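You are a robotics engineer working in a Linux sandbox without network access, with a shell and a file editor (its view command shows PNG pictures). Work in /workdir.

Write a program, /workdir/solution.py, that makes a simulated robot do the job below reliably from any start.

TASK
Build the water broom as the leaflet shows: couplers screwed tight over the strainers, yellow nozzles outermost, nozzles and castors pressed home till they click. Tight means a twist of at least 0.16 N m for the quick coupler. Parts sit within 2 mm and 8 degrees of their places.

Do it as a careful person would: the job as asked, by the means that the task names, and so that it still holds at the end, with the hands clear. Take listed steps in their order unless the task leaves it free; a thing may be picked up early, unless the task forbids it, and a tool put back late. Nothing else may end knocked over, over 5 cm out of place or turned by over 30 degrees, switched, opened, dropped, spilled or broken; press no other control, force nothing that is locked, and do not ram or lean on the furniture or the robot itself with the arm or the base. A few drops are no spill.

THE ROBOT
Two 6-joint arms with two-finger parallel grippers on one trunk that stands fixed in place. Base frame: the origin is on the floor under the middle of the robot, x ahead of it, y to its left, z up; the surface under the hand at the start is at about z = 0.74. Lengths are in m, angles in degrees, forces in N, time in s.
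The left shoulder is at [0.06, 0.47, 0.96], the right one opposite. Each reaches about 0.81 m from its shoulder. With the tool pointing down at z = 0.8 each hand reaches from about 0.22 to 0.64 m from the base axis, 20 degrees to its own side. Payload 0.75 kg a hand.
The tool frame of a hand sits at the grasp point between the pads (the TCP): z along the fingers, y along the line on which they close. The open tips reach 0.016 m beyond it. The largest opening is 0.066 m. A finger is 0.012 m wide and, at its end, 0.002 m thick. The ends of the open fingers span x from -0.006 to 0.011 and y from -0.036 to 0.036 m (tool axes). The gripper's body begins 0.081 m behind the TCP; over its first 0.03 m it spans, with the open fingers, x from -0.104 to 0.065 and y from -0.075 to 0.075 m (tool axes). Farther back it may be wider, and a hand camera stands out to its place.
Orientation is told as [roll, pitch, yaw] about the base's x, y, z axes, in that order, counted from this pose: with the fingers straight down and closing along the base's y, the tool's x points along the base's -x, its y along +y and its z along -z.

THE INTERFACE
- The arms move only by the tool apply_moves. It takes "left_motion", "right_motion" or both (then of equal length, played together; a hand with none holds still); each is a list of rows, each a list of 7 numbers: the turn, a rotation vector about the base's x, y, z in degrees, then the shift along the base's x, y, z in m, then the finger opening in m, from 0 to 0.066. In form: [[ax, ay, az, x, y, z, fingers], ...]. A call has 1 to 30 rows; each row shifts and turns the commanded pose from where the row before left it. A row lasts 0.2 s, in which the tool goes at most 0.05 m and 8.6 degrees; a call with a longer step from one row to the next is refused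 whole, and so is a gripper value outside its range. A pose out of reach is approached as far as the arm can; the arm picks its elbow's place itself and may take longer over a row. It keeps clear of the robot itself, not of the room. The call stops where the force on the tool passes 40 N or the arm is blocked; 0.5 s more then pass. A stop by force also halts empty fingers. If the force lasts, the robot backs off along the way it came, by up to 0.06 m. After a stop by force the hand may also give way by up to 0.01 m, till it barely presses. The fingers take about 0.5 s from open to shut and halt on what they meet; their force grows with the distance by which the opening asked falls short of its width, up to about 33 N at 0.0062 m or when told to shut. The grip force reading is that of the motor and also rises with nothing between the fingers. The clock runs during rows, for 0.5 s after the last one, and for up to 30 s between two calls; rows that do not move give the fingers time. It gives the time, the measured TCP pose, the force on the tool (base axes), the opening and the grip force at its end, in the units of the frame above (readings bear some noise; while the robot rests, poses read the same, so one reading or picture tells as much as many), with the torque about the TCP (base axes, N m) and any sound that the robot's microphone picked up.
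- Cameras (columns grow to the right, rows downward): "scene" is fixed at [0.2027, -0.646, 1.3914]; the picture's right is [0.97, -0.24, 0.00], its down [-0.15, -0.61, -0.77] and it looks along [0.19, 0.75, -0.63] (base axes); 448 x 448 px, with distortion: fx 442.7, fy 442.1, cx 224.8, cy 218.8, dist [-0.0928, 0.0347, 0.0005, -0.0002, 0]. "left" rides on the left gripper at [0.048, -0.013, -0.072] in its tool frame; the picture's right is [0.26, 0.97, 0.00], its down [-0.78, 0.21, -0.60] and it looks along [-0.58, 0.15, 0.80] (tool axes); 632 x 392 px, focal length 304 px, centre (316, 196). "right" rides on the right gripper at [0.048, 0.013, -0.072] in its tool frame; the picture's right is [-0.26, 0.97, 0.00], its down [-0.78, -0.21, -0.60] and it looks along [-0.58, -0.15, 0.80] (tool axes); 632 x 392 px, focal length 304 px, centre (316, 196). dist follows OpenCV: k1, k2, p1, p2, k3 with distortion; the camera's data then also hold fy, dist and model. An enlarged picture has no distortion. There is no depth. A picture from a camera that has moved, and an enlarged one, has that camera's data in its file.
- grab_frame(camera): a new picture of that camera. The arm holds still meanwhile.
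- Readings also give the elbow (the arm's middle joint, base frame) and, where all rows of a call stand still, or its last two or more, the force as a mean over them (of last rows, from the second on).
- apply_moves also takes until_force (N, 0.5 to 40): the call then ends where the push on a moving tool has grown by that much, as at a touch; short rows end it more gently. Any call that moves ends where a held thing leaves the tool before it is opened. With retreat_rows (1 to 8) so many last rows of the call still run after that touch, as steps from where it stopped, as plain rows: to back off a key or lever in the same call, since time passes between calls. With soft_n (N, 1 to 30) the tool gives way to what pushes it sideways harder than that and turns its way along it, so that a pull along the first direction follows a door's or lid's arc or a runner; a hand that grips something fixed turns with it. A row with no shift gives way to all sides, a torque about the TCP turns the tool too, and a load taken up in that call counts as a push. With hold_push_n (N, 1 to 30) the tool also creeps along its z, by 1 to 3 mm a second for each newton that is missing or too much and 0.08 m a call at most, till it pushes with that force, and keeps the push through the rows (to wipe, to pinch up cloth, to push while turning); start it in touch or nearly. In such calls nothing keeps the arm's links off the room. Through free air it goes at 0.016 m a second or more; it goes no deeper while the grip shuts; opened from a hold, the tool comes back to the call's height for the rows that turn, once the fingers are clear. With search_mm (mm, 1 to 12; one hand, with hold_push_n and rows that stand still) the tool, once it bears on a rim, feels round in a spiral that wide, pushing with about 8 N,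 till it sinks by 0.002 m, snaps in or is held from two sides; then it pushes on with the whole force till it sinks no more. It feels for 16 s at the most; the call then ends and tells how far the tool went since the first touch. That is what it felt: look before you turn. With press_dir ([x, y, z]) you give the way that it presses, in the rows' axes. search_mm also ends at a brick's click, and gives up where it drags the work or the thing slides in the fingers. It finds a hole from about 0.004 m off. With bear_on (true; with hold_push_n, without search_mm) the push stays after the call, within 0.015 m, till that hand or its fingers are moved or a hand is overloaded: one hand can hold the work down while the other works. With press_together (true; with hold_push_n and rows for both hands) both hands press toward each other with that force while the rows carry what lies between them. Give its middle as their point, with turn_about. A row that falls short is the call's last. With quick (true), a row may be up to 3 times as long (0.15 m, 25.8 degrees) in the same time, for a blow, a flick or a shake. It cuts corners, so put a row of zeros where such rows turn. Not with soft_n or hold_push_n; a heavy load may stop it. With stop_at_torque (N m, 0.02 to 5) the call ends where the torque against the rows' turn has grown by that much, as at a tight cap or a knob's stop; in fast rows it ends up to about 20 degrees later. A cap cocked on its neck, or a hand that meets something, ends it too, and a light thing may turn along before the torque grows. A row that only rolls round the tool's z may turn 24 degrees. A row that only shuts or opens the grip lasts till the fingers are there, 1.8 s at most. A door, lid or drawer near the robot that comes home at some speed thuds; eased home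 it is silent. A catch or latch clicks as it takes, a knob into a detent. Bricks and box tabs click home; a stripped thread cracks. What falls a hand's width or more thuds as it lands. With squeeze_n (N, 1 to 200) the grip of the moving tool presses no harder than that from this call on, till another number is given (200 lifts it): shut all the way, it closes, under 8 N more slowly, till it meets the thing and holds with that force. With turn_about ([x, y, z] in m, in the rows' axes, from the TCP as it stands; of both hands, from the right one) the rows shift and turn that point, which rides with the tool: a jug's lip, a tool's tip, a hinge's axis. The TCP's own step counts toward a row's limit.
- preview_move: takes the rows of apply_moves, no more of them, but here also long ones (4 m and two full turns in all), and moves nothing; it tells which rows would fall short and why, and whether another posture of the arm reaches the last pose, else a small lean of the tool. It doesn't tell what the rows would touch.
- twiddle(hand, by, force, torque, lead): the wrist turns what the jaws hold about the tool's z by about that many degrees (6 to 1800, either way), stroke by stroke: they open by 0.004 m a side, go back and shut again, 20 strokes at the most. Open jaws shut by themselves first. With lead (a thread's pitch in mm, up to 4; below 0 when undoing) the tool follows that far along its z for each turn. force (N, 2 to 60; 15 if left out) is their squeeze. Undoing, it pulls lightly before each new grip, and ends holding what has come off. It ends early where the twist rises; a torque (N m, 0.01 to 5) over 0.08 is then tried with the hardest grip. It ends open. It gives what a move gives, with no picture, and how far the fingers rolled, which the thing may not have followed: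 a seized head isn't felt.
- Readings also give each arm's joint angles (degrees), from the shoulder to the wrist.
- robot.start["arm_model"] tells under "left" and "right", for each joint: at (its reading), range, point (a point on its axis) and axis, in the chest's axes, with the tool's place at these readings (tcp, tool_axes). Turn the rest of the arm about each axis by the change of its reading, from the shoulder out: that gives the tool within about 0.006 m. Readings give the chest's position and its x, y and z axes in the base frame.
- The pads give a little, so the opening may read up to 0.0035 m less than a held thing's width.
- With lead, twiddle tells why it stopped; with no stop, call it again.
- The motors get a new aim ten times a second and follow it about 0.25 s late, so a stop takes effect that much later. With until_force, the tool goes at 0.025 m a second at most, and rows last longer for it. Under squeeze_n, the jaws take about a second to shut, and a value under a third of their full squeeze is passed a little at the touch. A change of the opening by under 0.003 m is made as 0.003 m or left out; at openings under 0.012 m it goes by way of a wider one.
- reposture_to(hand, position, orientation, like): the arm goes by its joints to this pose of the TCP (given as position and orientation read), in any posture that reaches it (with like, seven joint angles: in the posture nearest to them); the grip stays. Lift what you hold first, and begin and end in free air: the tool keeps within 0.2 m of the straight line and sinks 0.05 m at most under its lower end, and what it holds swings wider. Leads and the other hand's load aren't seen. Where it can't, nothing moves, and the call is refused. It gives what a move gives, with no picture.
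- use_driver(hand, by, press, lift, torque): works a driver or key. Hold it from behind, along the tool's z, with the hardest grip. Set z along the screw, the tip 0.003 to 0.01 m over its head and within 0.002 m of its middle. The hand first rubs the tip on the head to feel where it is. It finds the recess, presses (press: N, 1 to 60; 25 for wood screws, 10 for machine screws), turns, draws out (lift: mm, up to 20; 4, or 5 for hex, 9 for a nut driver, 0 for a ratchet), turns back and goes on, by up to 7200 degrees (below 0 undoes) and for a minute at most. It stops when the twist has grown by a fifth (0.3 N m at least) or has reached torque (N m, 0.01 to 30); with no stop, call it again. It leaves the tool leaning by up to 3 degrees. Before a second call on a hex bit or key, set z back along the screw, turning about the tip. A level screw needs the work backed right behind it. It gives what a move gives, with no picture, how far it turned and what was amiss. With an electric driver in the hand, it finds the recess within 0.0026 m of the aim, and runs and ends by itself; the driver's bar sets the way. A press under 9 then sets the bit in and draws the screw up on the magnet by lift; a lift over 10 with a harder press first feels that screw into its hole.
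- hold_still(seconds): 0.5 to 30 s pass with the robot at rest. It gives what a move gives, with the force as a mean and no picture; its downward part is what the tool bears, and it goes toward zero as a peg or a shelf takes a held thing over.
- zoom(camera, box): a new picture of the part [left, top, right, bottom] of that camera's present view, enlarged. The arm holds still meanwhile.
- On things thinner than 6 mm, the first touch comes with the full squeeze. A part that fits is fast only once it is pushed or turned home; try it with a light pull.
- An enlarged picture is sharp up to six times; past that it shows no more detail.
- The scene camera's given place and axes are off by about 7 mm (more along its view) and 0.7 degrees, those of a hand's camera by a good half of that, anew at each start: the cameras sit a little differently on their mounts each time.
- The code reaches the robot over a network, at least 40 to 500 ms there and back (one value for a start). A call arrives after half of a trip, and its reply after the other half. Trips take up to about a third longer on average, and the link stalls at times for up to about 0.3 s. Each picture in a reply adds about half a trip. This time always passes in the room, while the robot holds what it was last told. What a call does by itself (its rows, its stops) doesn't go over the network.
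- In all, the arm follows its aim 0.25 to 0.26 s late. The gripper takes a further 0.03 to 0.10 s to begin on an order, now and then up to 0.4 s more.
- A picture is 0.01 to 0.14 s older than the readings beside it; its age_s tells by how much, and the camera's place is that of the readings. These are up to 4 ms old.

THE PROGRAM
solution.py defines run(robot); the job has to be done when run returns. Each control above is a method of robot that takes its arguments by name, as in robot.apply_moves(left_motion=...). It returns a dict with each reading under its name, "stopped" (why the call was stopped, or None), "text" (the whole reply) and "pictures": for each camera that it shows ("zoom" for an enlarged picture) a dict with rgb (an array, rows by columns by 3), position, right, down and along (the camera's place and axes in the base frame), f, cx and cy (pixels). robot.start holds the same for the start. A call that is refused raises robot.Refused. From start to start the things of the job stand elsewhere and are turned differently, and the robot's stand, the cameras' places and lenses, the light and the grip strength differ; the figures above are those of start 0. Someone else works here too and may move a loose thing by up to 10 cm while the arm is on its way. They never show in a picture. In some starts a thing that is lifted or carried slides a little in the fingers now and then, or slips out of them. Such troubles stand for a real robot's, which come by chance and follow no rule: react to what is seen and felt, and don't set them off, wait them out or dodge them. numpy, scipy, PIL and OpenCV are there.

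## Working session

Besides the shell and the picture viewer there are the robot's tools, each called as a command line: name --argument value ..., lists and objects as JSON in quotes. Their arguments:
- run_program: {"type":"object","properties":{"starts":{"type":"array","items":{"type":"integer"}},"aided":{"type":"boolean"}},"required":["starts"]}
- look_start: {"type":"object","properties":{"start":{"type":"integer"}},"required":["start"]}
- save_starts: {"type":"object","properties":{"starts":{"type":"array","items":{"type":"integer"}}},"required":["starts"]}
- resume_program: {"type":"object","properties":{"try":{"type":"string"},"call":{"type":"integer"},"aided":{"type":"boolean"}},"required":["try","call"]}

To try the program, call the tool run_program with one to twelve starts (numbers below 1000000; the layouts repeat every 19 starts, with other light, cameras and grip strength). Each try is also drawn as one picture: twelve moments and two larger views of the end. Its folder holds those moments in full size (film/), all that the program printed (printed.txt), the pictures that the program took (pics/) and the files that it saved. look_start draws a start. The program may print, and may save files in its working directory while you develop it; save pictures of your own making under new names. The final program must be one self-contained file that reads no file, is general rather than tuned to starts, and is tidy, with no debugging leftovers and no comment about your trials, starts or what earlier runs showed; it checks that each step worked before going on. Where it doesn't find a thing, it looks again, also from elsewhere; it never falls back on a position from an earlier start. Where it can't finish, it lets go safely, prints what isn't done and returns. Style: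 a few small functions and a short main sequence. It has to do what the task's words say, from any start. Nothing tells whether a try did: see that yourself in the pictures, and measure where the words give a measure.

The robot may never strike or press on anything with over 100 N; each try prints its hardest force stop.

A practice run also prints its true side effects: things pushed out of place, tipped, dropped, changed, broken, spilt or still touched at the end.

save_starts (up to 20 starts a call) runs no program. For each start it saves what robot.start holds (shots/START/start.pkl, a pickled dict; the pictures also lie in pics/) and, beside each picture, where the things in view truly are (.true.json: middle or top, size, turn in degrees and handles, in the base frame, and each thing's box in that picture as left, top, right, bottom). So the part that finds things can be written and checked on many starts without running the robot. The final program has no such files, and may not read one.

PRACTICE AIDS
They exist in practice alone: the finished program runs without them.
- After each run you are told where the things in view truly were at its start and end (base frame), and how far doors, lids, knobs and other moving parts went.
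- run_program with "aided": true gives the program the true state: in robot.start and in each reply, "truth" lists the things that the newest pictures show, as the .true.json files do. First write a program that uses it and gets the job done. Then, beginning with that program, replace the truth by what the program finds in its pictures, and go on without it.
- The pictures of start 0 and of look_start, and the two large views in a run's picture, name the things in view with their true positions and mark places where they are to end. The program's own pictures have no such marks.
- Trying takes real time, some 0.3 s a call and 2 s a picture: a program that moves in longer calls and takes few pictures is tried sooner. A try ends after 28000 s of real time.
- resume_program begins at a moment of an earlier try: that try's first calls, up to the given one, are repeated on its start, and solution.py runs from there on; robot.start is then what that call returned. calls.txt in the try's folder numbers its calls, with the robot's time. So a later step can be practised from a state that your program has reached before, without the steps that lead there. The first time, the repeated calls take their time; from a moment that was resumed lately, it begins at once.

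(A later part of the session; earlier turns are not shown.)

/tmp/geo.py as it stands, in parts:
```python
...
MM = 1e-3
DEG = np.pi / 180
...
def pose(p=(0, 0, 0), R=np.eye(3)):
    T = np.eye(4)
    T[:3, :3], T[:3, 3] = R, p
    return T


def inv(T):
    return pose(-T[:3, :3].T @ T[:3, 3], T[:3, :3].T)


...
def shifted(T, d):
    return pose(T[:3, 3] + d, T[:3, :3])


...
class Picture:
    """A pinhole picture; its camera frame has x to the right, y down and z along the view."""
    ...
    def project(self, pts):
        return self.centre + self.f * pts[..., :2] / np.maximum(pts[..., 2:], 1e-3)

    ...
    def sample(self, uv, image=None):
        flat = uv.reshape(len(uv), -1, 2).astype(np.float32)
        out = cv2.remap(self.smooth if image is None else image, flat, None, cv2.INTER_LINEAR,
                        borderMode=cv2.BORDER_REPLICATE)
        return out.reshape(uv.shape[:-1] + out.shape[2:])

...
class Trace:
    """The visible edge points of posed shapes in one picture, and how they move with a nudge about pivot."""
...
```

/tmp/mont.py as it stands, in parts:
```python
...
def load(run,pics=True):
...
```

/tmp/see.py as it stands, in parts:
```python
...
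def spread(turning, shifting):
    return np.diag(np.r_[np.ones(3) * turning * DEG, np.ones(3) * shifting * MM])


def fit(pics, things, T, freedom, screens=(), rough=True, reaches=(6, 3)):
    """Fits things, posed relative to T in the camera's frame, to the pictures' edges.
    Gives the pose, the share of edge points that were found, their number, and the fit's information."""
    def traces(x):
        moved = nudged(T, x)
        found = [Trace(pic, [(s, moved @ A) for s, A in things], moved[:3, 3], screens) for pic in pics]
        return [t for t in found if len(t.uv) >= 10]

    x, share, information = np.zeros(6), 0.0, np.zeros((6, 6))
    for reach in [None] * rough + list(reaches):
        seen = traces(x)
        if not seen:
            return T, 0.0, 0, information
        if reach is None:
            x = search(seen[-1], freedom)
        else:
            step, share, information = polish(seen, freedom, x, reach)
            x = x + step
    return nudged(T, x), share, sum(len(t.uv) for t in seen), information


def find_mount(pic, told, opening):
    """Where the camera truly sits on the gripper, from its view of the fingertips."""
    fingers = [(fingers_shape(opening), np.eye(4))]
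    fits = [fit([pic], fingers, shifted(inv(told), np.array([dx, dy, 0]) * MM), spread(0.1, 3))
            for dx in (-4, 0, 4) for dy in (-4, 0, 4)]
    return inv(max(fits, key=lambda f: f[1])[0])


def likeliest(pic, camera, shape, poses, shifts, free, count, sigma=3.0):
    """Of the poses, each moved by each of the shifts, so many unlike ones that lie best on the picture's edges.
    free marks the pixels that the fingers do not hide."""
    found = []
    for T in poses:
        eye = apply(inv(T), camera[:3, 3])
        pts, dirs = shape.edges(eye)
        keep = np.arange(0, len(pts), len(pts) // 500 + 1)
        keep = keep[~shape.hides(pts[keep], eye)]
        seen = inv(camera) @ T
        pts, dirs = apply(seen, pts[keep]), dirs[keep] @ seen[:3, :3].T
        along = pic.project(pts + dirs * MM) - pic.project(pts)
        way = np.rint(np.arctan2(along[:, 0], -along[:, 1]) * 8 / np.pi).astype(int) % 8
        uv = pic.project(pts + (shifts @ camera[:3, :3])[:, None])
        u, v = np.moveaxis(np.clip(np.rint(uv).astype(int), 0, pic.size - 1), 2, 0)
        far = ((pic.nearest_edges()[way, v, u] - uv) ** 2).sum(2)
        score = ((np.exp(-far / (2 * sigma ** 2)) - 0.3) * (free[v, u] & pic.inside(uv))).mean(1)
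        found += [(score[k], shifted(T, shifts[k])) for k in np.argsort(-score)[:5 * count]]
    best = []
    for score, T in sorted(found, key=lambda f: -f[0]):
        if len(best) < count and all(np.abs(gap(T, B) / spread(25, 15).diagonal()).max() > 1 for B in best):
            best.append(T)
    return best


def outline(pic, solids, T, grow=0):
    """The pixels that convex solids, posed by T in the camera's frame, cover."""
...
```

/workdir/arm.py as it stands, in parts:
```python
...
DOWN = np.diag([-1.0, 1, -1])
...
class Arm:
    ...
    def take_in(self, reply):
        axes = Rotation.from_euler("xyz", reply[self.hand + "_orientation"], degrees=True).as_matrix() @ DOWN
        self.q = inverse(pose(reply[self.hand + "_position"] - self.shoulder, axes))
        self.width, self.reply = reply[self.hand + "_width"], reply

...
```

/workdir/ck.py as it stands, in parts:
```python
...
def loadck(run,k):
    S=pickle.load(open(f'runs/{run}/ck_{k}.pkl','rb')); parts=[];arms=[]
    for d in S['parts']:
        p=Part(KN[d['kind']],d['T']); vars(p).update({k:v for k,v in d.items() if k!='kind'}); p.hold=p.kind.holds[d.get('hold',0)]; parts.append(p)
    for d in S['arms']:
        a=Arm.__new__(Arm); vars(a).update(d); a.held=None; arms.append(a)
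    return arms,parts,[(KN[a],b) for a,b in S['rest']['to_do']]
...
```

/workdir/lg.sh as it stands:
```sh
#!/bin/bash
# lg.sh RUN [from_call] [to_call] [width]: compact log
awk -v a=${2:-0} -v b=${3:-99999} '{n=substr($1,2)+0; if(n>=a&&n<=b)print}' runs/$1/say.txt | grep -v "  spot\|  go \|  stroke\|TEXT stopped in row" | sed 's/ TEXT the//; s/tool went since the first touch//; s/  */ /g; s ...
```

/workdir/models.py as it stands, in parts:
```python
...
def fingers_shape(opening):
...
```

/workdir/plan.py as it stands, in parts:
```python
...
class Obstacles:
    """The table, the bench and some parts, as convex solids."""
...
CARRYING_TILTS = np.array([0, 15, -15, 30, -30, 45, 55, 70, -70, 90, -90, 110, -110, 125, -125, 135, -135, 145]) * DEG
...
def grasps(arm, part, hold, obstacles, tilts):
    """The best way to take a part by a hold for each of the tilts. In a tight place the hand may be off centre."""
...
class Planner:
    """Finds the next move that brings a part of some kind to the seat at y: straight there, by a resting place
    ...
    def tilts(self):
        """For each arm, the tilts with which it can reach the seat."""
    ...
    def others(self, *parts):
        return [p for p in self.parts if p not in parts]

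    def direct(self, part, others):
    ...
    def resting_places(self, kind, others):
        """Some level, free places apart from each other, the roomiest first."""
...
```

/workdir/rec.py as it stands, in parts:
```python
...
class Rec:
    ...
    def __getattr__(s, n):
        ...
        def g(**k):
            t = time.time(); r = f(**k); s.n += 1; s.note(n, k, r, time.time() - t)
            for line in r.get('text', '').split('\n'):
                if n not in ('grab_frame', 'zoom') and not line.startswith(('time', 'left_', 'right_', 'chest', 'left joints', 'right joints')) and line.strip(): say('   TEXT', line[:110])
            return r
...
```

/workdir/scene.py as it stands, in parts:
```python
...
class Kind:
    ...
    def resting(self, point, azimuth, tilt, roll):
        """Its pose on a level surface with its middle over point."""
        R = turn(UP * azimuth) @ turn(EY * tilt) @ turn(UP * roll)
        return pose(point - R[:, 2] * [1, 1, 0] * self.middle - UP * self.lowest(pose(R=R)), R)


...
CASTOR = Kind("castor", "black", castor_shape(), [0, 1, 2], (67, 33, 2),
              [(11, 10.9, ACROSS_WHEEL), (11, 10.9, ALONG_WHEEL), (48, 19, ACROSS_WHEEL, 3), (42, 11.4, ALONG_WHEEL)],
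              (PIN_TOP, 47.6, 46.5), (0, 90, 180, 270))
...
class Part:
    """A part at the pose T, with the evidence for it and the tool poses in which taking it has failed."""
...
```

View /workdir/v/a.png

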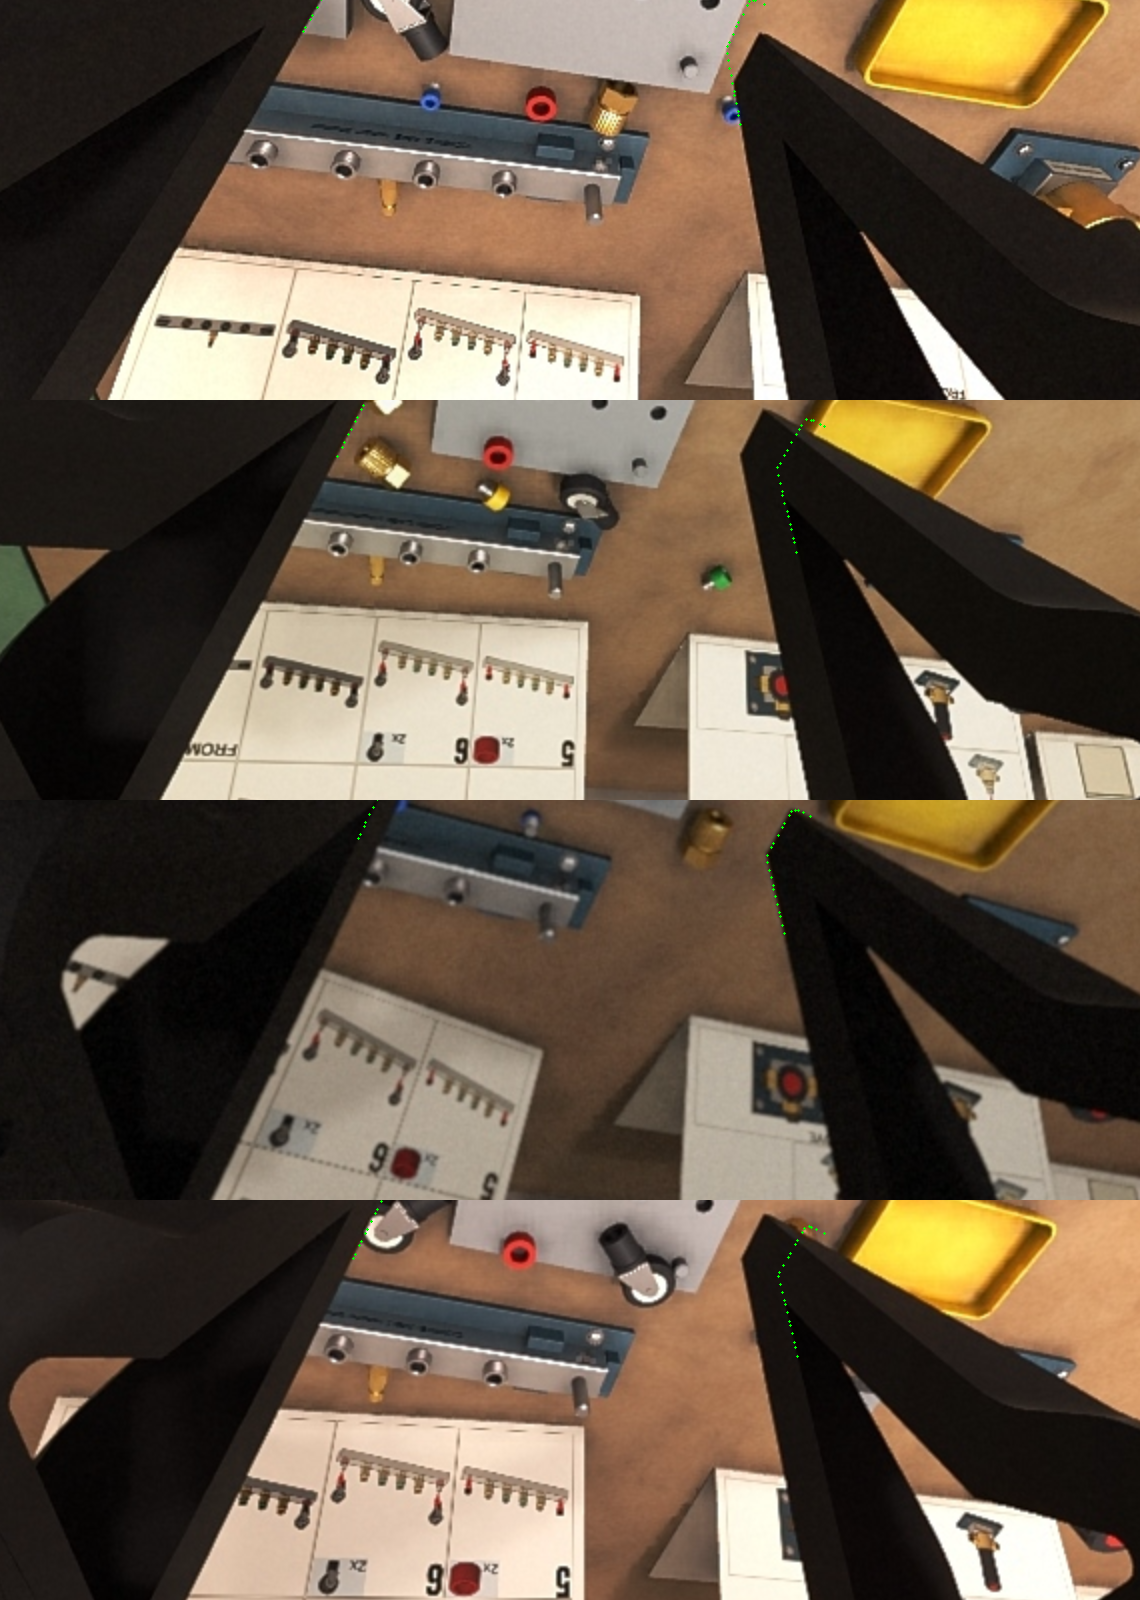

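```bash
cd /workdir && export OMP_NUM_THREADS=1 OPENBLAS_NUM_THREADS=1 && python3 - <<'E'
s=open('see.py').read()
old=s[s.index("def find_mount"):s.index("def likeliest")]
new='''def find_mount(pic, told, opening):
    """Where the camera truly sits on the gripper, from its view of the black fingertips.
    Gives the share of their edge points that were found, and the camera's pose."""
    shape, T = fingers_shape(opening), inv(told)
    trace = Trace(pic, [(shape, T)], np.zeros(3))
    inward = pic.sample(trace.uv[:, None] + 2 * trace.normal[:, None], outline(pic, shape.corners, T).astype(np.float32))
    outward = trace.normal * np.where(inward > 0.5, -3, 3)
    shifts = np.array(list(itertools.product(np.arange(-14, 14, 0.7), np.arange(-14, 14, 0.7), np.arange(-18, 18, 1.5)))) * MM
    light, scores = np.log(pic.smooth.max(2) + 10), []
    for some in np.array_split(shifts, 16):
        uv = pic.project(trace.pts + some[:, None])
        scores.append((pic.sample(uv + outward, light) - pic.sample(uv - outward, light)).clip(-0.7, 0.7).mean(1))
    T, share, _, _ = fit([pic], [(shape, np.eye(4))], shifted(T, shifts[np.argmax(np.concatenate(scores))]),
                         spread(0.1, 3), rough=False, reaches=(3, 3))
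    return share, inv(T)


'''
open('see.py','w').write(s.replace(old,new))
E
cat > t20.py <<'E'
from ck import *
import cv2,os
runs=sorted(glob.glob('runs/03[01]_start*')+glob.glob('runs/02[789]_start*'))[int(sys.argv[1])::2]
for run in runs:
    L=load(run[5:],False); out=[]
    for hand in('left','right'):
        def P(e): p=dict(e[2]['pictures'][hand]); p['rgb']=cv2.imdecode(p['jpg'],1); return Picture(p)
        r=L[0][2]; sh=np.array([0.06,0.47*(1 if hand=='left' else -1),0.96])
        axes=Rotation.from_euler("xyz",r[hand+"_orientation"],degrees=True).as_matrix()@DOWN
        told=inv(pose(r[hand+'_position'],axes))@P(L[0]).read
        es=[e for e in L if e[0]=='grab_frame' and e[1]['camera']==hand]
        ws=[e for e in es if e[2]['arms'][hand][3]<0.045 and not e[2]['arms'][hand][4]]
        res=[find_mount(P(e),told,r[hand+'_width'] if e is L[0] else e[2]['arms'][hand][3]) for e in [L[0]]+es[:2]+ws[:2]]
        d=np.array([(m[:3,3]-told[:3,3])*1e3 for s,m in res]); med=np.median(d,0); old=(es[0][2]['arms'][hand][2][:3,3]-told[:3,3])*1e3
        out.append(f"{med} old{np.linalg.norm(old-med):.0f} "+' '.join(f'{s*100:.0f}/{np.linalg.norm(x-med):.1f}' for (s,m),x in zip(res,d)))
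    print(run[5:].replace('_start','s'),*out,sep=' | ',flush=True)
E
(python3 t20.py 0 > v/s1.txt 2>&1 & python3 t20.py 1 > v/s2.txt 2>&1; wait); cat v/s1.txt v/s2.txt | sort | sed 's/  */ /g' | cut -c1-200
```

```text
027s1 | [-5. -3.6 0.3] old0 88/0.2 95/0.1 91/0.0 92/0.9 95/2.4 | [ 3.2 1.2 -2.8] old0 99/0.0 98/0.1 98/0.1 99/0.3 92/0.5
027s12 | [-1.5 1.4 -2.5] old0 98/0.1 99/0.0 99/0.0 62/24.2 98/1.7 | [-4.8 -2.9 -0.4] old0 97/0.0 99/0.0 99/0.0 59/13.7 99/1.4
027s4 | [-4.8 -4.2 -6.5] old0 99/0.1 94/0.0 94/0.0 97/1.0 76/0.7 | [-6.2 2.5 -4.5] old0 99/0.0 99/0.1 99/0.1 92/0.3 100/2.1
027s6 | [-6. -0.7 0.8] old4 99/0.0 92/0.1 93/0.2 87/1.8 95/2.3 | [-1.6 -0.4 2.2] old0 99/0.0 98/0.1 98/0.1 99/1.7 95/1.2
028s0 | [ 1.1 -4.2 -1.8] old0 93/0.0 99/0.0 98/0.0 | [ 1.5 2.1 -4.4] old2 95/0.1 98/0.0 98/0.0
028s10 | [ 1.1 4.6 -1.7] old0 97/0.1 99/0.1 99/0.0 | [-3.7 4.5 -3. ] old0 97/0.1 92/0.0 93/0.0
028s11 | [-4.5 -1.5 1.1] old0 97/0.1 96/0.0 96/0.0 | [ 5. 3.1 -3.8] old7 99/0.1 97/0.0 96/0.0
028s13 | [-3.1 -1.3 -4.5] old0 84/0.4 90/0.0 89/0.0 | [-5.4 1.2 -2.3] old0 99/0.1 94/0.0 93/0.0
028s14 | [-1.6 -0.4 0.4] old0 98/0.1 99/0.0 99/0.0 | [ 1.5 -5.3 -5. ] old0 99/0.0 99/0.0 99/0.0
028s15 | [-0.5 -1. -3.3] old0 97/0.0 96/0.0 96/0.0 | [-4.2 -3.8 -4.3] old0 99/0.1 97/0.0 95/0.0
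028s2 | [-4.1 3.2 2.2] old5 99/0.1 96/0.0 99/0.0 | [ -0.4 6.5 -13.1] old9 97/0.1 99/0.0 99/0.0
028s3 | [-7.5 0.5 -2.5] old3 99/0.2 94/0.0 94/0.0 | [ 1. -2.7 -3.6] old0 97/0.1 97/0.0 97/0.0
028s5 | [-6.3 2.9 -2.2] old0 98/0.1 99/0.0 99/0.0 | [-4.3 -2.8 -1.9] old0 99/0.0 95/0.0 94/0.0
028s7 | [-3.4 1.9 -2.8] old0 98/0.2 98/0.0 96/0.0 | [-2.9 -1.8 4.2] old7 99/0.0 94/0.0 95/0.0
028s8 | [-4.3 0.9 -1.1] old0 99/0.1 99/0.0 99/0.0 | [ 0.2 -0.6 -6.3] old0 99/0.3 91/0.1 90/0.0
028s9 | [-3. -3.8 1.9] old0 95/0.0 96/0.0 94/0.0 | [-4.9 -1.3 -4.6] old0 100/0.1 97/0.0 97/0.0
029s16 | [ 1.3 0.5 -2.9] old0 98/0.1 98/0.0 98/0.0 | [ 2.6 0.5 -3.7] old0 99/0.1 99/0.0 98/0.0
029s17 | [-3.4 -3. 0.7] old0 97/0.2 91/0.0 91/0.0 | [ 1.1 -0.6 -7.3] old7 99/0.2 89/0.1 92/0.0
029s18 | [-2.8 -4. -2. ] old0 88/0.0 89/0.1 89/0.0 | [-3.4 -1.4 -0. ] old0 99/0.1 93/0.0 93/0.0
030s21 | [-6. 2.4 6.3] old8 95/0.1 99/0.0 99/0.0 | [ 2.4 -0.5 -0.9] old0 99/0.0 95/0.0 95/0.0
030s23 | [-2.6 1. -1.2] old0 87/0.2 92/0.0 95/0.0 | [ 0.6 -0.2 -3. ] old0 98/0.1 98/0.0 98/0.0
030s25 | [-6.5 0.6 5.3] old7 99/0.0 93/0.0 93/0.0 | [-2.9 3.1 -0.2] old0 99/0.1 99/0.0 99/0.0
030s26 | [ 6. -1.1 -12.6] old16 95/0.1 98/0.0 98/0.0 | [-8.8 -1.9 0.9] old6 99/0.0 96/0.0 96/0.0
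030s27 | [-0. -0.1 -0.7] old0 95/0.1 99/0.0 99/0.0 | [-5.1 -3.6 3.3] old5 93/0.2 81/0.0 85/0.2
030s28 | [-3.6 -3.1 -8.1] old0 98/0.1 93/0.0 93/0.0 | [-5.3 -4.1 -0.5] old0 98/0.0 95/0.0 94/0.0
030s29 | [-4. 0.1 5.8] old7 98/0.1 100/0.0 100/0.0 | [ 2.9 0. -3.5] old0 99/0.1 99/0.0 99/0.0
030s30 | [ 2.6 2.4 -10. ] old11 99/0.2 95/0.0 95/0.1 | [-1. -1.8 -5.2] old0 99/0.1 99/0.0 99/0.0
030s31 | [-1.6 -0. -2.8] old0 99/0.2 98/0.0 98/0.0 | [ -0.2 -1.8 -10.8] old12 99/0.0 99/0.0 99/0.0
030s32 | [-9.3 -1.6 4.3] old11 91/0.6 92/0.0 92/0.0 | [ 3. 1.2 -8. ] old7 99/0.1 93/0.0 93/0.0
030s36 | [-7.3 -3.5 0. ] old0 95/0.1 92/0.0 91/0.0 | [-4.7 -1.9 0.7] old0 99/0.0 96/0.0 97/0.0
030s37 | [ 4. 1.7 -4.7] old7 96/0.0 97/0.0 97/0.0 | [ 5.2 3.1 -5.8] old12 99/0.1 98/0.0 98/0.0
031s40 | [0.6 3.8 3.4] old0 96/0.0 99/0.0 99/0.0 82/22.4 95/1.3 | [-0.9 0.1 -4.6] old0 94/0.0 99/0.1 99/0.1 98/1.1 86/1.6
031s42 | [-1.2 4.1 4.3] old9 98/0.0 95/0.1 95/0.1 99/0.9 99/1.2 | [ 4.8 1.7 -3. ] old6 99/0.0 98/0.0 98/0.0 77/0.3 80/1.8
031s44 | [ 0.1 -0. -8.4] old12 99/0.0 88/0.3 86/0.3 96/0.6 97/1.2 | [-2.6 -3. 7.3] old8 99/0.0 98/0.1 98/0.1 97/0.6 94/0.2
031s45 | [ 0. -0.1 -2.1] old0 98/0.0 99/0.1 99/0.1 89/1.0 93/1.0 | [3.6 4. 4.1] old0 99/0.0 99/0.0 99/0.0 65/8.2 99/1.3
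031s46 | [0.7 1.6 2.3] old0 99/0.0 99/0.0 99/0.0 87/0.1 87/0.4 | [ 4.7 3.2 -6.8] old7 95/0.0 99/0.0 99/0.1 97/0.5 99/0.2
031s47 | [-0.7 -4.8 -6.1] old7 99/0.0 97/0.1 97/0.0 93/1.6 93/2.4 | [-0.9 -0.8 0.7] old0 97/0.1 92/0.0 93/0.0 92/1.2 98/0.5
031s48 | [-5.4 -1.8 -0.2] old0 97/0.1 99/0.0 99/0.0 99/1.0 98/1.5 | [ 0.8 1.1 -1.6] old0 99/0.0 97/0.0 97/0.0 75/4.6 99/1.7
031s49 | [-3.8 1.7 -3.6] old0 98/0.0 98/0.0 96/0.0 88/0.7 99/0.9 | [ 0.2 -3.4 -2.8] old0 98/0.0 98/0.1 98/0.1 98/1.1 98/0.9
031s50 | [-0.6 -6. -9.9] old7 97/0.0 96/0.2 96/0.3 80/1.3 92/2.3 | [-8.1 -2.9 -2.4] old8 99/0.0 99/0.0 99/0.0 62/22.2 99/0.6
031s51 | [-2. 0.7 2.6] old0 99/0.0 96/0.1 94/0.0 95/0.7 99/1.8 | [ 4.7 0.5 -3.2] old7 98/0.1 99/0.0 99/0.0 97/0.7 99/2.7
031s55 | [-0.7 3.1 -1.1] old0 94/0.1 94/0.0 96/0.0 63/24.8 98/1.1 | [-2.1 -2.5 -2.8] old0 99/0.1 88/0.0 90/0.0 93/1.1 99/1.4
031s56 | [ 2.2 -2.2 -10.3] old13 96/0.0 74/4.2 71/4.5 99/1.4 97/0.2 | [ 0.1 1.8 -3.9] old0 99/0.0 99/0.1 99/0.1 73/6.9 93/2.9
```

```bash
cd /workdir && export OMP_NUM_THREADS=1 OPENBLAS_NUM_THREADS=1 && cat > t21.py <<'E'
from ck import *
import cv2,os
rows=[]
for run in sorted(glob.glob('runs/031_start*')):
    L=load(run[5:],False)
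    for hand in('left','right'):
        def P(e): p=dict(e[2]['pictures'][hand]); p['rgb']=cv2.imdecode(p['jpg'],1); return Picture(p)
        r=L[0][2]; axes=Rotation.from_euler("xyz",r[hand+"_orientation"],degrees=True).as_matrix()@DOWN
        told=inv(pose(r[hand+'_position'],axes))@P(L[0]).read
        s,M=find_mount(P(L[0]),told,r[hand+'_width'])
        ws=[e for e in L if e[0]=='grab_frame' and e[1]['camera']==hand and e[2]['arms'][hand][3]<0.055 and not e[2]['arms'][hand][4]]
        for e in ws[::2]:
            w=e[2]['arms'][hand][3]
            T,share,n,_=fit([P(e)],[(fingers_shape(w),np.eye(4))],inv(M),spread(0.1,3),rough=False)
            if share>0.9: rows.append([hand=='left',w*1e3,*(T-inv(M))[:3,3]*1e3])
R=np.array(rows); np.set_printoptions(precision=2)
for h in(0,1):
  for lo,hi in((10,24),(24,31),(31,36),(36,42),(42,56)):
    k=(R[:,0]==h)&(R[:,1]>lo)&(R[:,1]<=hi)
    if k.any(): print(h,lo,hi,k.sum(),R[k,2:].mean(0),R[k,2:].std(0))
E
python3 t21.py; ./lg.sh 031_start48 795 900 170 | grep -v "TEXT\|push\|aligned\|foot"
```

```text
0 10 24 4 [ 0.01  0.14 -0.93] [0.07 0.04 0.2 ]
0 24 31 30 [-0.02  0.09 -0.69] [0.06 0.14 0.5 ]
0 31 36 20 [-0.03  0.03 -0.34] [0.06 0.1  0.38]
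0 36 42 29 [-0.01  0.06 -0.49] [0.07 0.1  0.32]
1 10 24 9 [ 0.02  0.13 -0.94] [0.06 0.07 0.4 ]
1 24 31 50 [-0.01  0.14 -0.79] [0.06 0.13 0.48]
1 31 36 40 [-0.03  0.07 -0.43] [0.04 0.1  0.29]
1 36 42 52 [-0.02  0.09 -0.53] [0.04 0.1  0.42]
1 42 56 4 [-0.04 -0.03 -0.03] [0.03 0.01 0.14]
[797 1822] look castor 1.14 [-0.2 -1. -2.5 0.6 -0.4 -0.] at [0.6 -150.4 46.5] [-0.2 0. 10.] bench True 0.84 907 1 [0.3 0. 1.4 -0.2 -0.6 -0.9]
[797 1822] checkpoint 15
[797 1822] move castor [-80.5 -232.9 14.5] [0.9 0.4 0.1] right tilt 135 direct False merit -1
[800 1829] look castor 1.01 [-0.8 -0.2 -0.4 -1.3 -0.2 -0.4] at [-112.7 -245.7 10.9] [9.2 3.7 1.] bench True 0.87 656 1 [-0.1 0.1 -0.2 -0.3 0.4 0.9]
[802 1834] settled [-0.2 0.1 -1.2 0.3 0.3 0.5] [-0.3 -0.9 -0.5]
[803 1835] width 20.9 want 21.8
[806 1836] inhand 0.98 [-0.6 1.1 -1. -1.5 -0. -0.8] w 20.9 bench True 0.81 692 1 [0.1 0.4 0.3 2.2 0.2 -0.4]
[806 1836] put down castor [-235. -73. 16.] [0. 1. 0.] -1
[809 1844] inhand 1.01 [-0.2 -0.7 -0.2 0.4 0. -0.2] w 20.9 bench True 0.89 332 1 [-0.1 0.2 -0. -0.8 -0.7 0.9]
[811 1848] down [0.4 -0.4 -0.2 1.9 2.5 1.5] [-0.8 -1.3 1.8]
[812 1851] move castor [-233. -37. 17.8] [0. 1. 0.] left tilt 90 direct False merit -4
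[816 1864] look castor 0.98 [5.9 1.2 0.5 1.3 -1.9 -7.1] at [-231.8 -72.5 10.4] [-0. 9.9 1.1] bench False 0.97 87 1 [-0.1 0.1 0. -0.2 0.1 0.1]
[818 1869] settled [0.6 0.8 0.5 0.3 0.7 0.7] [-1. 1.6 0.9]
[819 1870] width 21.1 want 21.8
[822 1872] inhand 1.02 [0.2 0.2 0.4 0.3 -0.2 -0.7] w 21.1 bench False 0.96 76 1 [-0.1 0.2 -0. -0.1 0.1 0.3]
[822 1872] put down castor [-268. -40. 16.] [1. 0. 0.] -4
[825 1880] inhand 1.0 [0.1 0. -0.1 -0. -0.1 -0.1] w 21.1 bench False 0.97 95 1 [-0.2 0.3 0. 0.1 0.2 0.1]
[828 1885] down [-0.4 -0.2 0. 1. -0.4 2.3] [0.3 -2.1 -1.4]
[829 1888] move castor [-233.5 -40.4 18.5] [1. 0. 0.] left tilt -90 direct False merit -7
[833 1898] look castor 0.97 [0.9 -1.2 0.2 -3.4 -0.2 -4.1] at [-270.4 -40.7 14.3] [10. 0. 0.2] bench False 0.0 0 1 [0. -0. 0. -0. -0. -0.]
[834 1901] settled [-0.1 0.2 0.2 -0.6 -0.2 -1.] [-0.4 0.6 1.1]
[835 1903] width 21.3 want 21.8
[838 1904] inhand 1.03 [-1.4 4.3 0.1 -1.2 -0.4 2.3] w 21.3 bench False 0.0 0 1 [-0. 0. 0. -0. -0. -0.]
[838 1904] put down castor [-268. -40. 16.1] [1. 0. 0.] -7
[841 1909] inhand 1.04 [-0.3 -0.1 0.2 0. 0. 0.2] w 21.1 bench False 0.0 0 1 [-0. 0. 0. -0. -0. -0.]
[843 1913] down [-0.4 -0.2 -0.4 -0.4 -2.6 -0.7] [0.8 -0.2 2.7]
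[844 1916] MISHAP no castor was found that can be taken
[844 1916] move castor [-234.9 -42.8 15.6] [1. -0. 0.] left tilt 90 direct False merit -1
[848 1927] look castor 0.93 [1.9 -5.6 1.7 -1.4 -0.4 -3.7] at [-269.8 -43. 11.8] [9.9 0.2 1.] bench True 0.93 289 1 [-0.1 0.4 -0.1 -0.5 0.2 1.2]
[850 1932] settled [0.1 -0.2 0.2 0.4 -0.9 0.3] [-1.6 2.4 0.2]
[851 1934] width 21.1 want 21.8
[854 1935] inhand 1.0 [-0.2 0.4 -0.6 0.6 -0.4 -1.] w 21.1 bench False 0.97 119 1 [-0. 0.1 -0. -0. 0. -0.1]
[854 1935] put down castor [-268. -40. 16.1] [1. 0. 0.] -1
[857 1940] inhand 0.98 [-0. 0.1 -0. 0. -0. -0.1] w 21.1 bench True 0.97 130 1 [-0.1 0.3 -0. 0.4 0.2 0.3]
[859 1944] down [-0.1 -0.2 -0.1 -1.1 -0.4 0.4] [0.1 1.2 0.2]
[860 1947] move castor [-235.6 -40.4 16.7] [1. -0. 0.] left tilt 90 direct False merit -4
[863 1952] look castor 0.99 [2.1 -6. -0.8 -3.3 -0.5 -5.3] at [-272.5 -40.9 11.3] [9.9 -0.2 1.1] bench True 0.94 296 1 [-0.1 0.3 0. -0.6 0.1 0.9]
[865 1957] settled [0.1 1. 0.5 -0.4 0.2 -0.4] [0. 0.4 -0.9]
[866 1959] width 21.1 want 21.8
[869 1960] inhand 1.0 [0.1 1. -0.5 1.1 -0.4 -1.5] w 21.1 bench True 0.94 142 1 [0.1 0.1 0.1 1.1 -0. -0.3]
[869 1960] put down castor [-268. -40. 16.2] [1. 0. 0.] -4
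[872 1966] inhand 0.98 [0.2 0.1 0. 0.1 -0. -0.2] w 21.1 bench True 0.97 123 1 [-0.1 0.2 -0.1 0.5 0.1 0.2]
[874 1970] down [-0.3 -0.3 0.2 0. -1.7 0.2] [-0.3 2.4 2.]
[875 1972] move castor [-234.5 -41.6 16.6] [1. 0. 0.] left tilt 90 direct False merit -7
[878 1977] look castor 0.95 [1.7 -5.6 -2.7 -2.4 1. -4.8] at [-270.4 -40.7 11.6] [9.9 -0.5 1.] bench True 0.95 300 1 [-0.1 0.3 -0. -0.7 -0. 0.9]
[881 1984] settled [0.3 0.4 0.6 0.4 -0.7 -0.1] [1.1 -2.3 -0.6]
[882 1985] width 21.1 want 21.8
[885 1987] inhand 1.01 [0.3 0.6 0.3 -0.8 -0.2 -1.1] w 21.1 bench True 0.96 122 1 [-0. 0.1 -0. -0.1 -0.1 -0.3]
[885 1987] put down castor [-268. -40. 16.2] [1. 0. 0.] -7
[888 1992] inhand 0.97 [0.2 0.1 0. 0. -0. -0.1] w 21.1 bench True 0.97 127 1 [-0. 0.3 0. 0.2 -0. 0.5]
[891 1998] down [-0. -0.3 -0.3 0.5 -0.4 0.4] [-1.6 2.1 1.1]
[892 2000] MISHAP no castor was found that can be taken
[892 2000] move castor [-234. -40.6 16.7] [1. -0. 0.] left tilt 90 direct False merit -1
[895 2006] look castor 0.95 [2.2 -5.6 0.2 -2.4 -1.5 -5.1] at [-269.9 -41.9 11.4] [9.9 -0. 1.] bench True 0.93 292 1 [-0. 0.2 0. -0.4 0. 0.8]
[898 2012] settled [-0. 0.1 0.4 0.5 -1. 0.5] [-1.3 2.2 -0.2]
[899 2014] width 21.1 want 21.8
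```

```bash
cd /workdir && export OMP_NUM_THREADS=1 OPENBLAS_NUM_THREADS=1 && cat > t22.py <<'E'
from ck import *
arms,parts,todo=loadck('031_start48',15); p=[p for p in parts if not p.seated][0]; P=Planner(arms,parts,CASTOR,150)
print({a.hand:np.array(t)/DEG for a,t in P.tilts.items()}, p.T)
for pt in P.resting_places(CASTOR,P.others(p))[:3]:
    print(pt,[round(P.direct(Part(CASTOR,CASTOR.resting(pt,a*DEG,0,0)),P.others(p)).merit,1) for a in range(0,180,30)])
for az in (0,90,180,270):
  q=Part(CASTOR,CASTOR.resting(np.array([-0.235,-0.04,0]),az*DEG,np.pi/2,np.pi))
  for h in CASTOR.holds:
    print(az,h.height,h.side,[(a.hand[0],round(g.tilt/DEG),round(g.merit,1)) for a in arms for g in grasps(a,q,h,Obstacles([]),CARRYING_TILTS) if abs(g.tilt)<71*DEG])
E
python3 t22.py | sed 's/np.float64//g'
```

```text
{'left': array([25., 33., 40., 46., 52., 57., 62.]), 'right': array([], dtype=float64)} [[-0.1  0.4  0.9 -0.1]
 [-0.  -0.9  0.4 -0.2]
 [ 1.  -0.   0.1  0. ]
 [ 0.   0.   0.   1. ]]
[-0.2 -0.   0. ] [(2.0), (1.8), (1.7), (1.8), (1.0), (2.0)]
[-0.2 -0.1  0. ] [(1.8), (2.0), (1.7), -99, (-8.9), (1.9)]
[-0.2  0.   0. ] [(2.0), (1.8), (1.7), (1.8), (2.1), (2.0)]
0 0.011 1.5707963267948966 []
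0 0.011 0 [('l', 55, (2.1)), ('l', 70, (2.9)), ('l', -70, (3.0)), ('r', 55, (1.4)), ('r', 70, (2.7)), ('r', -70, (2.7))]
0 0.048 1.5707963267948966 []
0 0.042 0 [('l', 55, (1.1)), ('l', 70, (2.6)), ('l', -70, (2.7)), ('r', 70, (2.2)), ('r', -70, (2.1))]
90 0.011 1.5707963267948966 []
90 0.011 0 [('l', 30, (-17.1)), ('l', -30, (-4.9)), ('l', 45, (3.0)), ('l', 55, (3.0)), ('l', 70, (3.0)), ('l', -70, (3.0)), ('r', 70, (1.5)), ('r', -70, (2.0))]
90 0.048 1.5707963267948966 []
90 0.042 0 [('l', 30, (-17.1)), ('l', -30, (-4.9)), ('l', 45, (3.0)), ('l', 55, (3.0)), ('l', 70, (3.0)), ('l', -70, (3.0))]
180 0.011 1.5707963267948966 []
180 0.011 0 [('l', 70, (3.0)), ('l', -70, (3.0)), ('r', 70, (3.0)), ('r', -70, (3.0))]
180 0.048 1.5707963267948966 []
180 0.042 0 [('l', -70, (3.0)), ('r', -70, (3.0))]
270 0.011 1.5707963267948966 []
270 0.011 0 [('l', 70, (2.5)), ('l', -70, (2.6)), ('r', 30, (-17.1)), ('r', -30, (-4.9)), ('r', 45, (3.0)), ('r', 55, (3.0)), ('r', 70, (3.0)), ('r', -70, (3.0))]
270 0.048 1.5707963267948966 []
270 0.042 0 [('l', 70, (1.1)), ('l', -70, (0.9)), ('r', 30, (-17.1)), ('r', -30, (-4.9)), ('r', 45, (3.0)), ('r', 55, (3.0)), ('r', 70, (3.0)), ('r', -70, (3.0))]
```

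```bash
cd /workdir && for x in "45 324" "45 578" "45 435" "46 537" "47 467" "44 319"; do set -- $x; echo "== $x"; awk -v a=$(($2-1)) -v b=$(($2+1)) '{n=substr($1,2)+0; if(n>=a&&n<=b)print}' runs/031_start$1/say.txt | sed 's/  */ /g' | cut -c1-200 | grep -v "stops so far"; python3 - <<E
from mont import load
for e in load('031_start$1',False):
    if e[2]['n']==$2: print([l[:400] for l in e[2]['text'].split('\n') if 'reach' in l], len(list(e[1].values())[0]))
E
done
```

```text
== 45 324
[323 915] TEXT left hand out of reach, approached as far as the arm can: row 28 (row 28: the arm would meet the robot's body;
[324 916] TEXT left hand out of reach, approached as far as the arm can: row 1 (row 1: the arm would meet the robot's body; s
[324 916] go left [-217.9 -1.2 48.1] miss [ -1.3 -1. 0.6 3.5 -2.7 -43.3] q [-74.1 53.1 70.9 51.6 58.1 76.5]
[324 916] MISHAP the left hand did not get to its place
[324 916] move coupler [-175.3 -0.9 12.4] [-1. -0. 0.] left tilt 62 direct True merit 2.28
[325 920] go left [-206.7 -1.1 56.2] miss [-0.9 -0.2 -0.6 -1.4 -2.6 10.9] q [-67.9 58.2 63.9 33. 54.4 92.2]
["left hand out of reach, approached as far as the arm can: row 1 (row 1: the arm would meet the robot's body; short by 0.015 m and 0.0 degrees)"] 4
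== 45 578
[577 1589] TEXT left hand out of reach, approached as far as the arm can: row 29 (row 29: the arm would meet the robot's body;
[578 1590] TEXT left hand out of reach, approached as far as the arm can: row 1 (row 1: the arm would meet the robot's body; s
[578 1590] go left [-210.7 -1.1 46.7] miss [ -0.9 -0.9 0.2 2.5 -1.7 -42.1] q [-73.3 53.5 70.8 52.7 57. 76.2]
[578 1590] MISHAP the left hand did not get to its place
[578 1590] move yellow nozzle [-165.4 -1.4 13.1] [-1. 0. -0.] left tilt 62 direct True merit 2.62
[579 1593] go left [-199.1 -1.2 56.7] miss [-1.3 -0.4 -0.5 0.4 -7.7 10.8] q [-67. 57.4 65.3 33.4 53.4 93.3]
["left hand out of reach, approached as far as the arm can: row 1 (row 1: the arm would meet the robot's body; short by 0.02 m and 0.0 degrees)"] 4
== 45 435
[434 1204] TEXT right hand out of reach, approached as far as the arm can: row 29 (row 29: the arm would meet the robot's body
[435 1205] TEXT right hand out of reach, approached as far as the arm can: row 1 (row 1: the arm would meet the robot's body; 
[435 1205] go right [-214.8 -0.5 49.2] miss [ 2. -1.2 0.1 2.1 5.5 -36.6] q [ 72.6 51.1 75.7 -51.7 54.8 -71.4]
[435 1205] MISHAP the right hand did not get to its place
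[435 1205] move coupler [-173.9 -0.5 15.4] [-1. -0. -0.] right tilt 62 direct True merit 2.98
[436 1208] go right [-204.2 -0.5 56.9] miss [ 0.1 -0.3 0.5 -0.9 1.4 7.7] q [ 66.5 54.8 69.6 -32.3 49.6 -88.1]
["right hand out of reach, approached as far as the arm can: row 1 (row 1: the arm would meet the robot's body; short by 0.016 m and 0.0 degrees)"] 4
== 46 537
[537 1329] TEXT left hand out of reach, approached as far as the arm can: row 1 (row 1: the arm can't take that pose from this
[537 1329] go left [-221.8 -75.3 46.1] miss [ -3.8 -2.6 -0.8 2.7 -2. -56.7] q [-59.1 29.8 109.6 76.9 2.6 102. ]
[537 1329] MISHAP the left hand did not get to its place
[537 1329] move green nozzle [-193.9 -111. 10.5] [-0.6 0.8 -0. ] left tilt 62 direct True merit -1.31
[538 1335] go left [-222.8 -90.3 55. ] miss [-1. -0.3 -0. 1.5 -4.8 8.3] q [-64.7 41.5 97.9 49.8 20.2 131.8]
["left hand out of reach, approached as far as the arm can: row 1 (row 1: the arm can't take that pose from this posture; short by 0.015 m and 0.0 degrees)"] 6
== 47 467
[466 1218] inhand 0.69 [ 0.3 0.5 -0.4 0.7 0.2 2.7] w 23.9 bench False 0.89 87 1 [-0.1 -0. 0.3 0.3 -0.4 0.4]
[467 1223] TEXT stopped in row 6 (left hand): the held thing left the tool; the commanded pose is now the measured one
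[467 1223] go left [-10.6 83.7 103.8] miss [ 64.3 -61. -60.1 204.2 144.9 -22.3] q [ -51.9 36.2 89.3 -30.5 32. -110.6]
[467 1223] MISHAP the left hand did not get to its place
[467 1223] put down coupler [-235. -100. 0.] [0. 0. 1.] 3.19
[] 24
== 44 319
[318 737] MISHAP the fingers did not get hold of the coupler
[318 737] move coupler [-256.5 185.1 13.5] [ 0.8 -0.6 0. ] left tilt -125 direct False merit 1.89
[319 747] TEXT left hand out of reach, approached as far as the arm can: row 20 (row 20: the arm can't take that pose from th
[319 747] go left [-274.9 198.5 51.4] miss [ 0.4 -1.4 0.3 -3.2 -2. -75.8] q [-39. 9.7 134.6 101.3 1.1 70.5]
[319 747] MISHAP the left hand did not get to its place
[319 747] move coupler [-202. 92.4 13.4] [-0.2 1. 0. ] left tilt 90 direct False merit 1.44
[320 757] go left [-201.6 90.1 62.8] miss [-1.3 -0.2 0.1 2.1 -3.2 6. ] q [-44.8 48.4 77.2 -1.5 56.7 123.6]
["left hand out of reach, approached as far as the arm can: row 20 (row 20: the arm can't take that pose from this posture; short by 0.019 m and 1.0 degrees)"] 26
```

```bash
cd /workdir && for x in "40 551 560" "48 642 651" "49 559 580" "55 202 211" "48 264 285" "40 690 730"; do set -- $x; echo "== $x"; ./lg.sh 031_start$1 $2 $3 150 | grep -v "stops so far\|aligned"; done
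```

```text
== 40 551 560
[551 1230] TEXT left hand out of reach, approached as far as the arm can: row 28 (row 28: the arm would meet the robot's body;
[554 1231] look yellow nozzle 1.04 [0. 0. -0. 0.5 0.2 -1.] at [-215.1 146.7 9.6] [8.7 -5. -0.] bench True 0.88 316 1 [-0.4 0.4 0.1 -0.1 1.8 -0.9]
[555 1233] TEXT left hand out of reach, approached as far as the arm can: row 2 (row 2: the arm would meet the robot's body; s
[556 1234] TEXT left hand out of reach, approached as far as the arm can: row 1 (row 1: the arm would meet the robot's body; s
[557 1235] TEXT left hand out of reach, approached as far as the arm can: row 1 (row 1: the arm would meet the robot's body; s
[558 1235] TEXT left hand out of reach, approached as far as the arm can: row 1 (row 1: the arm would meet the robot's body; s
[558 1235] settled [-2. -2. 0.1 17. -17.1 -37.1] [-1.3 1.4 1.4]
[558 1235] width 32.6 want 21.0
[559 1238] MISHAP the fingers did not get hold of the yellow nozzle
[559 1238] move yellow nozzle [-203.8 140.2 9.5] [0.9 -0.5 -0.] left tilt 90 direct False merit 2.17
== 48 642 651
[642 1507] look green nozzle 0.92 [0.8 -1. 0. 1.1 0. -0.2] at [1.1 28.1 55.3] [-0.2 -0.1 10.] bench True 0.75 1139 1 [0.6 0. 0.2 0.8 -0.4 -1.]
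[642 1507] checkpoint 11
[642 1507] move yellow nozzle [-156.9 11.7 10.6] [-0.6 0.8 -0.] left tilt -90 direct False merit 2.26
[645 1515] look yellow nozzle 0.92 [0.5 0.4 -0.1 -0.2 0.3 0.2] at [-149. 1.8 10.8] [-6.2 7.8 0.1] bench True 0.87 652 1 [-0. 0.6 -0. 0.6 0.6 1.]
[648 1521] settled [0.4 -0.4 -0.2 0.9 -0.5 0.3] [-1.7 1.9 0.4]
[649 1523] width 19.6 want 11.0
[650 1526] MISHAP the fingers did not get hold of the yellow nozzle
[650 1526] move yellow nozzle [-157.1 12. 10.9] [-0.6 0.8 0.] left tilt -90 direct False merit 1.47
== 49 559 580
[561 1326] look yellow nozzle 0.95 [-0.5 0.1 -0.4 0.9 0.7 -0.3] at [-81.4 -68.4 10.1] [2.6 9.7 -0.] bench True 0.79 550 1 [0.2 0.8 -0.1 0.6 -0.8 0.5]
[565 1333] settled [-1.7 -2.2 -0.5 -2.7 1.5 -0.6] [4.6 1.1 -1.8]
[566 1335] width 19.2 want 26.0
[567 1337] MISHAP the fingers did not get hold of the yellow nozzle
[567 1337] move yellow nozzle [-78. -55.8 10.1] [0.3 1. -0.] right tilt 90 direct False merit -4.44
[571 1348] look yellow nozzle 0.23 [-0.5 0.2 0.9 -1.4 -4.1 -3.3] at [-82.8 -72.4 6.8] [2.4 9.7 -0.1] bench True 0.88 554 1 [-0.2 0.3 -0.2 -0.6 0.1 -0.
[571 1348] anew 1.1 [-49.9 85.4 -69.4 8.5 10.1 15.8]
[571 1348] MISHAP the yellow nozzle lies otherwise than it was seen
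[571 1348] move yellow nozzle [-73.1 -58.4 12.9] [-0. -0. -1.] right tilt 145 direct False merit 1.82
[574 1357] look yellow nozzle 1.03 [0.1 -0.5 0. -0.1 0.1 0.] at [-73. -58.2 25.9] [-0.1 -0. -10.] bench True 0.87 636 1 [-0.1 0.3 -0.1 -0.3 -0. -0.4]
[577 1363] settled [-0.6 -0.1 -0.2 0.3 -1. -0.8] [1.1 1.9 -1.4]
[578 1365] width 9.6 want 11.0
== 55 202 211
[205 460] look coupler 0.92 [-0.3 0.1 0.1 -0.2 -2. -2.] at [-186. -80.2 12.] [-9.6 -2.7 0.5] bench True 0.86 269 1 [-0.1 0.3 -0.2 -0.1 0.5 0.2]
[206 462] TEXT right hand out of reach, approached as far as the arm can: row 3 (row 3: the arm would meet the robot's body; 
[207 463] TEXT right hand out of reach, approached as far as the arm can: row 1 (row 1: the arm would meet the robot's body; 
[208 464] TEXT right hand out of reach, approached as far as the arm can: row 1 (row 1: the arm would meet the robot's body; 
[209 464] TEXT right hand out of reach, approached as far as the arm can: row 1 (row 1: the arm would meet the robot's body; 
[209 464] settled [0.5 -0.6 0.3 9.1 3. -17.2] [-1. -0.7 0.9]
[209 464] width 37.8 want 25.7
[210 467] MISHAP the fingers did not get hold of the coupler
[210 467] move coupler [-232.2 214.5 14.8] [-0.2 1. 0.] left tilt 46 direct True merit 2.63
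== 48 264 285
[264 598] inhand 0.97 [-0. 0.5 0.3 -0.2 0.2 -0.] w 24.8 bench False 0.72 77 1 [-0.1 -0.2 -0.1 -0.2 -0.3 0.7]
[267 606] inhand 0.86 [0.2 0.2 0. 0.1 -0.1 0.2] w 24.8 bench True 0.78 747 1 [0.1 -0.2 -0.2 -0.8 -0.8 -0.]
[267 606] foot [-0.9 -2.5 17.7] lean 2.8 [0.7 0.4 -1.2]
[272 625] right : [-0.0029, -0.0067, -0.0065]
[274 625] inhand 1.01 [-1. -16.5 1.4 -6.1 0.8 3.9] w 24.8 bench True 0.8 494 1 [-0. 0.4 -0. 0.7 0.5 -0.3]
[274 625] foot [1.1 1. -12.8] lean 17.3 [-0.4 -1.2 1.]
[277 630] look coupler 1.01 [-0.3 0.2 0.2 0.2 0.6 -0.6] at [1.3 -82.7 40.5] [-0.9 -2.8 9.6] bench True 0.67 723 12 [0. 0.1 -0.1 0.1 0.3 -0.4]
[277 630] MISHAP the coupler does not sit right
[277 630] move coupler [-0.3 -87.6 57.5] [-0.1 -0.3 1.] right tilt 25 direct True merit 3.38
[280 635] look coupler 1.04 [-0. 0.1 0. -0.8 -0.4 -0.1] at [0.5 -83.1 40.5] [-0.9 -2.8 9.6] bench True 0.67 757 12 [0.1 0.1 -0.3 -0.4 -0.1 -0.1]
[284 645] settled [-0.9 0.1 0.1 -0.3 -0.7 -1.4] [0.4 0.5 0.2]
[285 647] width 24.7 want 25.7
== 40 690 730
[695 1555] left : [0.0013, 0.0015, -0.0327]
[697 1555] inhand 0.9 [0. 0.5 -0. 0.3 -0. -0.3] w 20.6 bench True 0.67 487 12 [0.5 1. 0.6 0.6 -0.2 0.3]
[697 1555] foot [4.2 0.5 -35.6] lean 1.0 [-0.8 -0.4 4.1]
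[704 1575] left : [0.0042, 0.0009, -0.0326]
[706 1575] inhand 0.92 [0. 0.9 -0. -0.1 0. 0.2] w 20.6 bench True 0.68 479 12 [0.1 -1.4 -0.2 -1. -0.1 0.1]
[706 1575] foot [5.6 0.2 -35.2] lean 0.4 [-0.4 0. -0.2]
[711 1598] left : [0.0043, 0.0013, -0.033]
[713 1598] inhand 0.89 [0.1 0.1 -0. -0. -0.1 0.] w 20.6 bench True 0.68 471 12 [0.3 -0.5 0.3 -0.2 0. 0.1]
[713 1598] foot [5.5 0.4 -35.3] lean 0.1 [-1.3 1.3 4.1]
[719 1617] left : [0.0045, 0.0, -0.0329]
[721 1617] inhand 0.92 [-0.1 0.1 0. 0.2 0. -0.3] w 20.6 bench True 0.68 473 12 [0.1 0.5 -0.1 0.3 0. -0.2]
[721 1617] foot [5.1 0.4 -35.3] lean 1.5 [-2.8 1.2 4.2]
[726 1634] left : [0.0054, 0.0005, -0.0329]
[726 1634] MISHAP the spacer did not go onto its seat
[726 1634] put down spacer [-235. 120. 0.] [0. 0. 1.] 1.93
[729 1645] inhand 0.78 [0. -2.6 -0. 0.6 -0.2 -0.7] w 20.6 bench True 0.88 535 1 [0.1 0.5 0.2 -1.1 -0.6 0.9]
```

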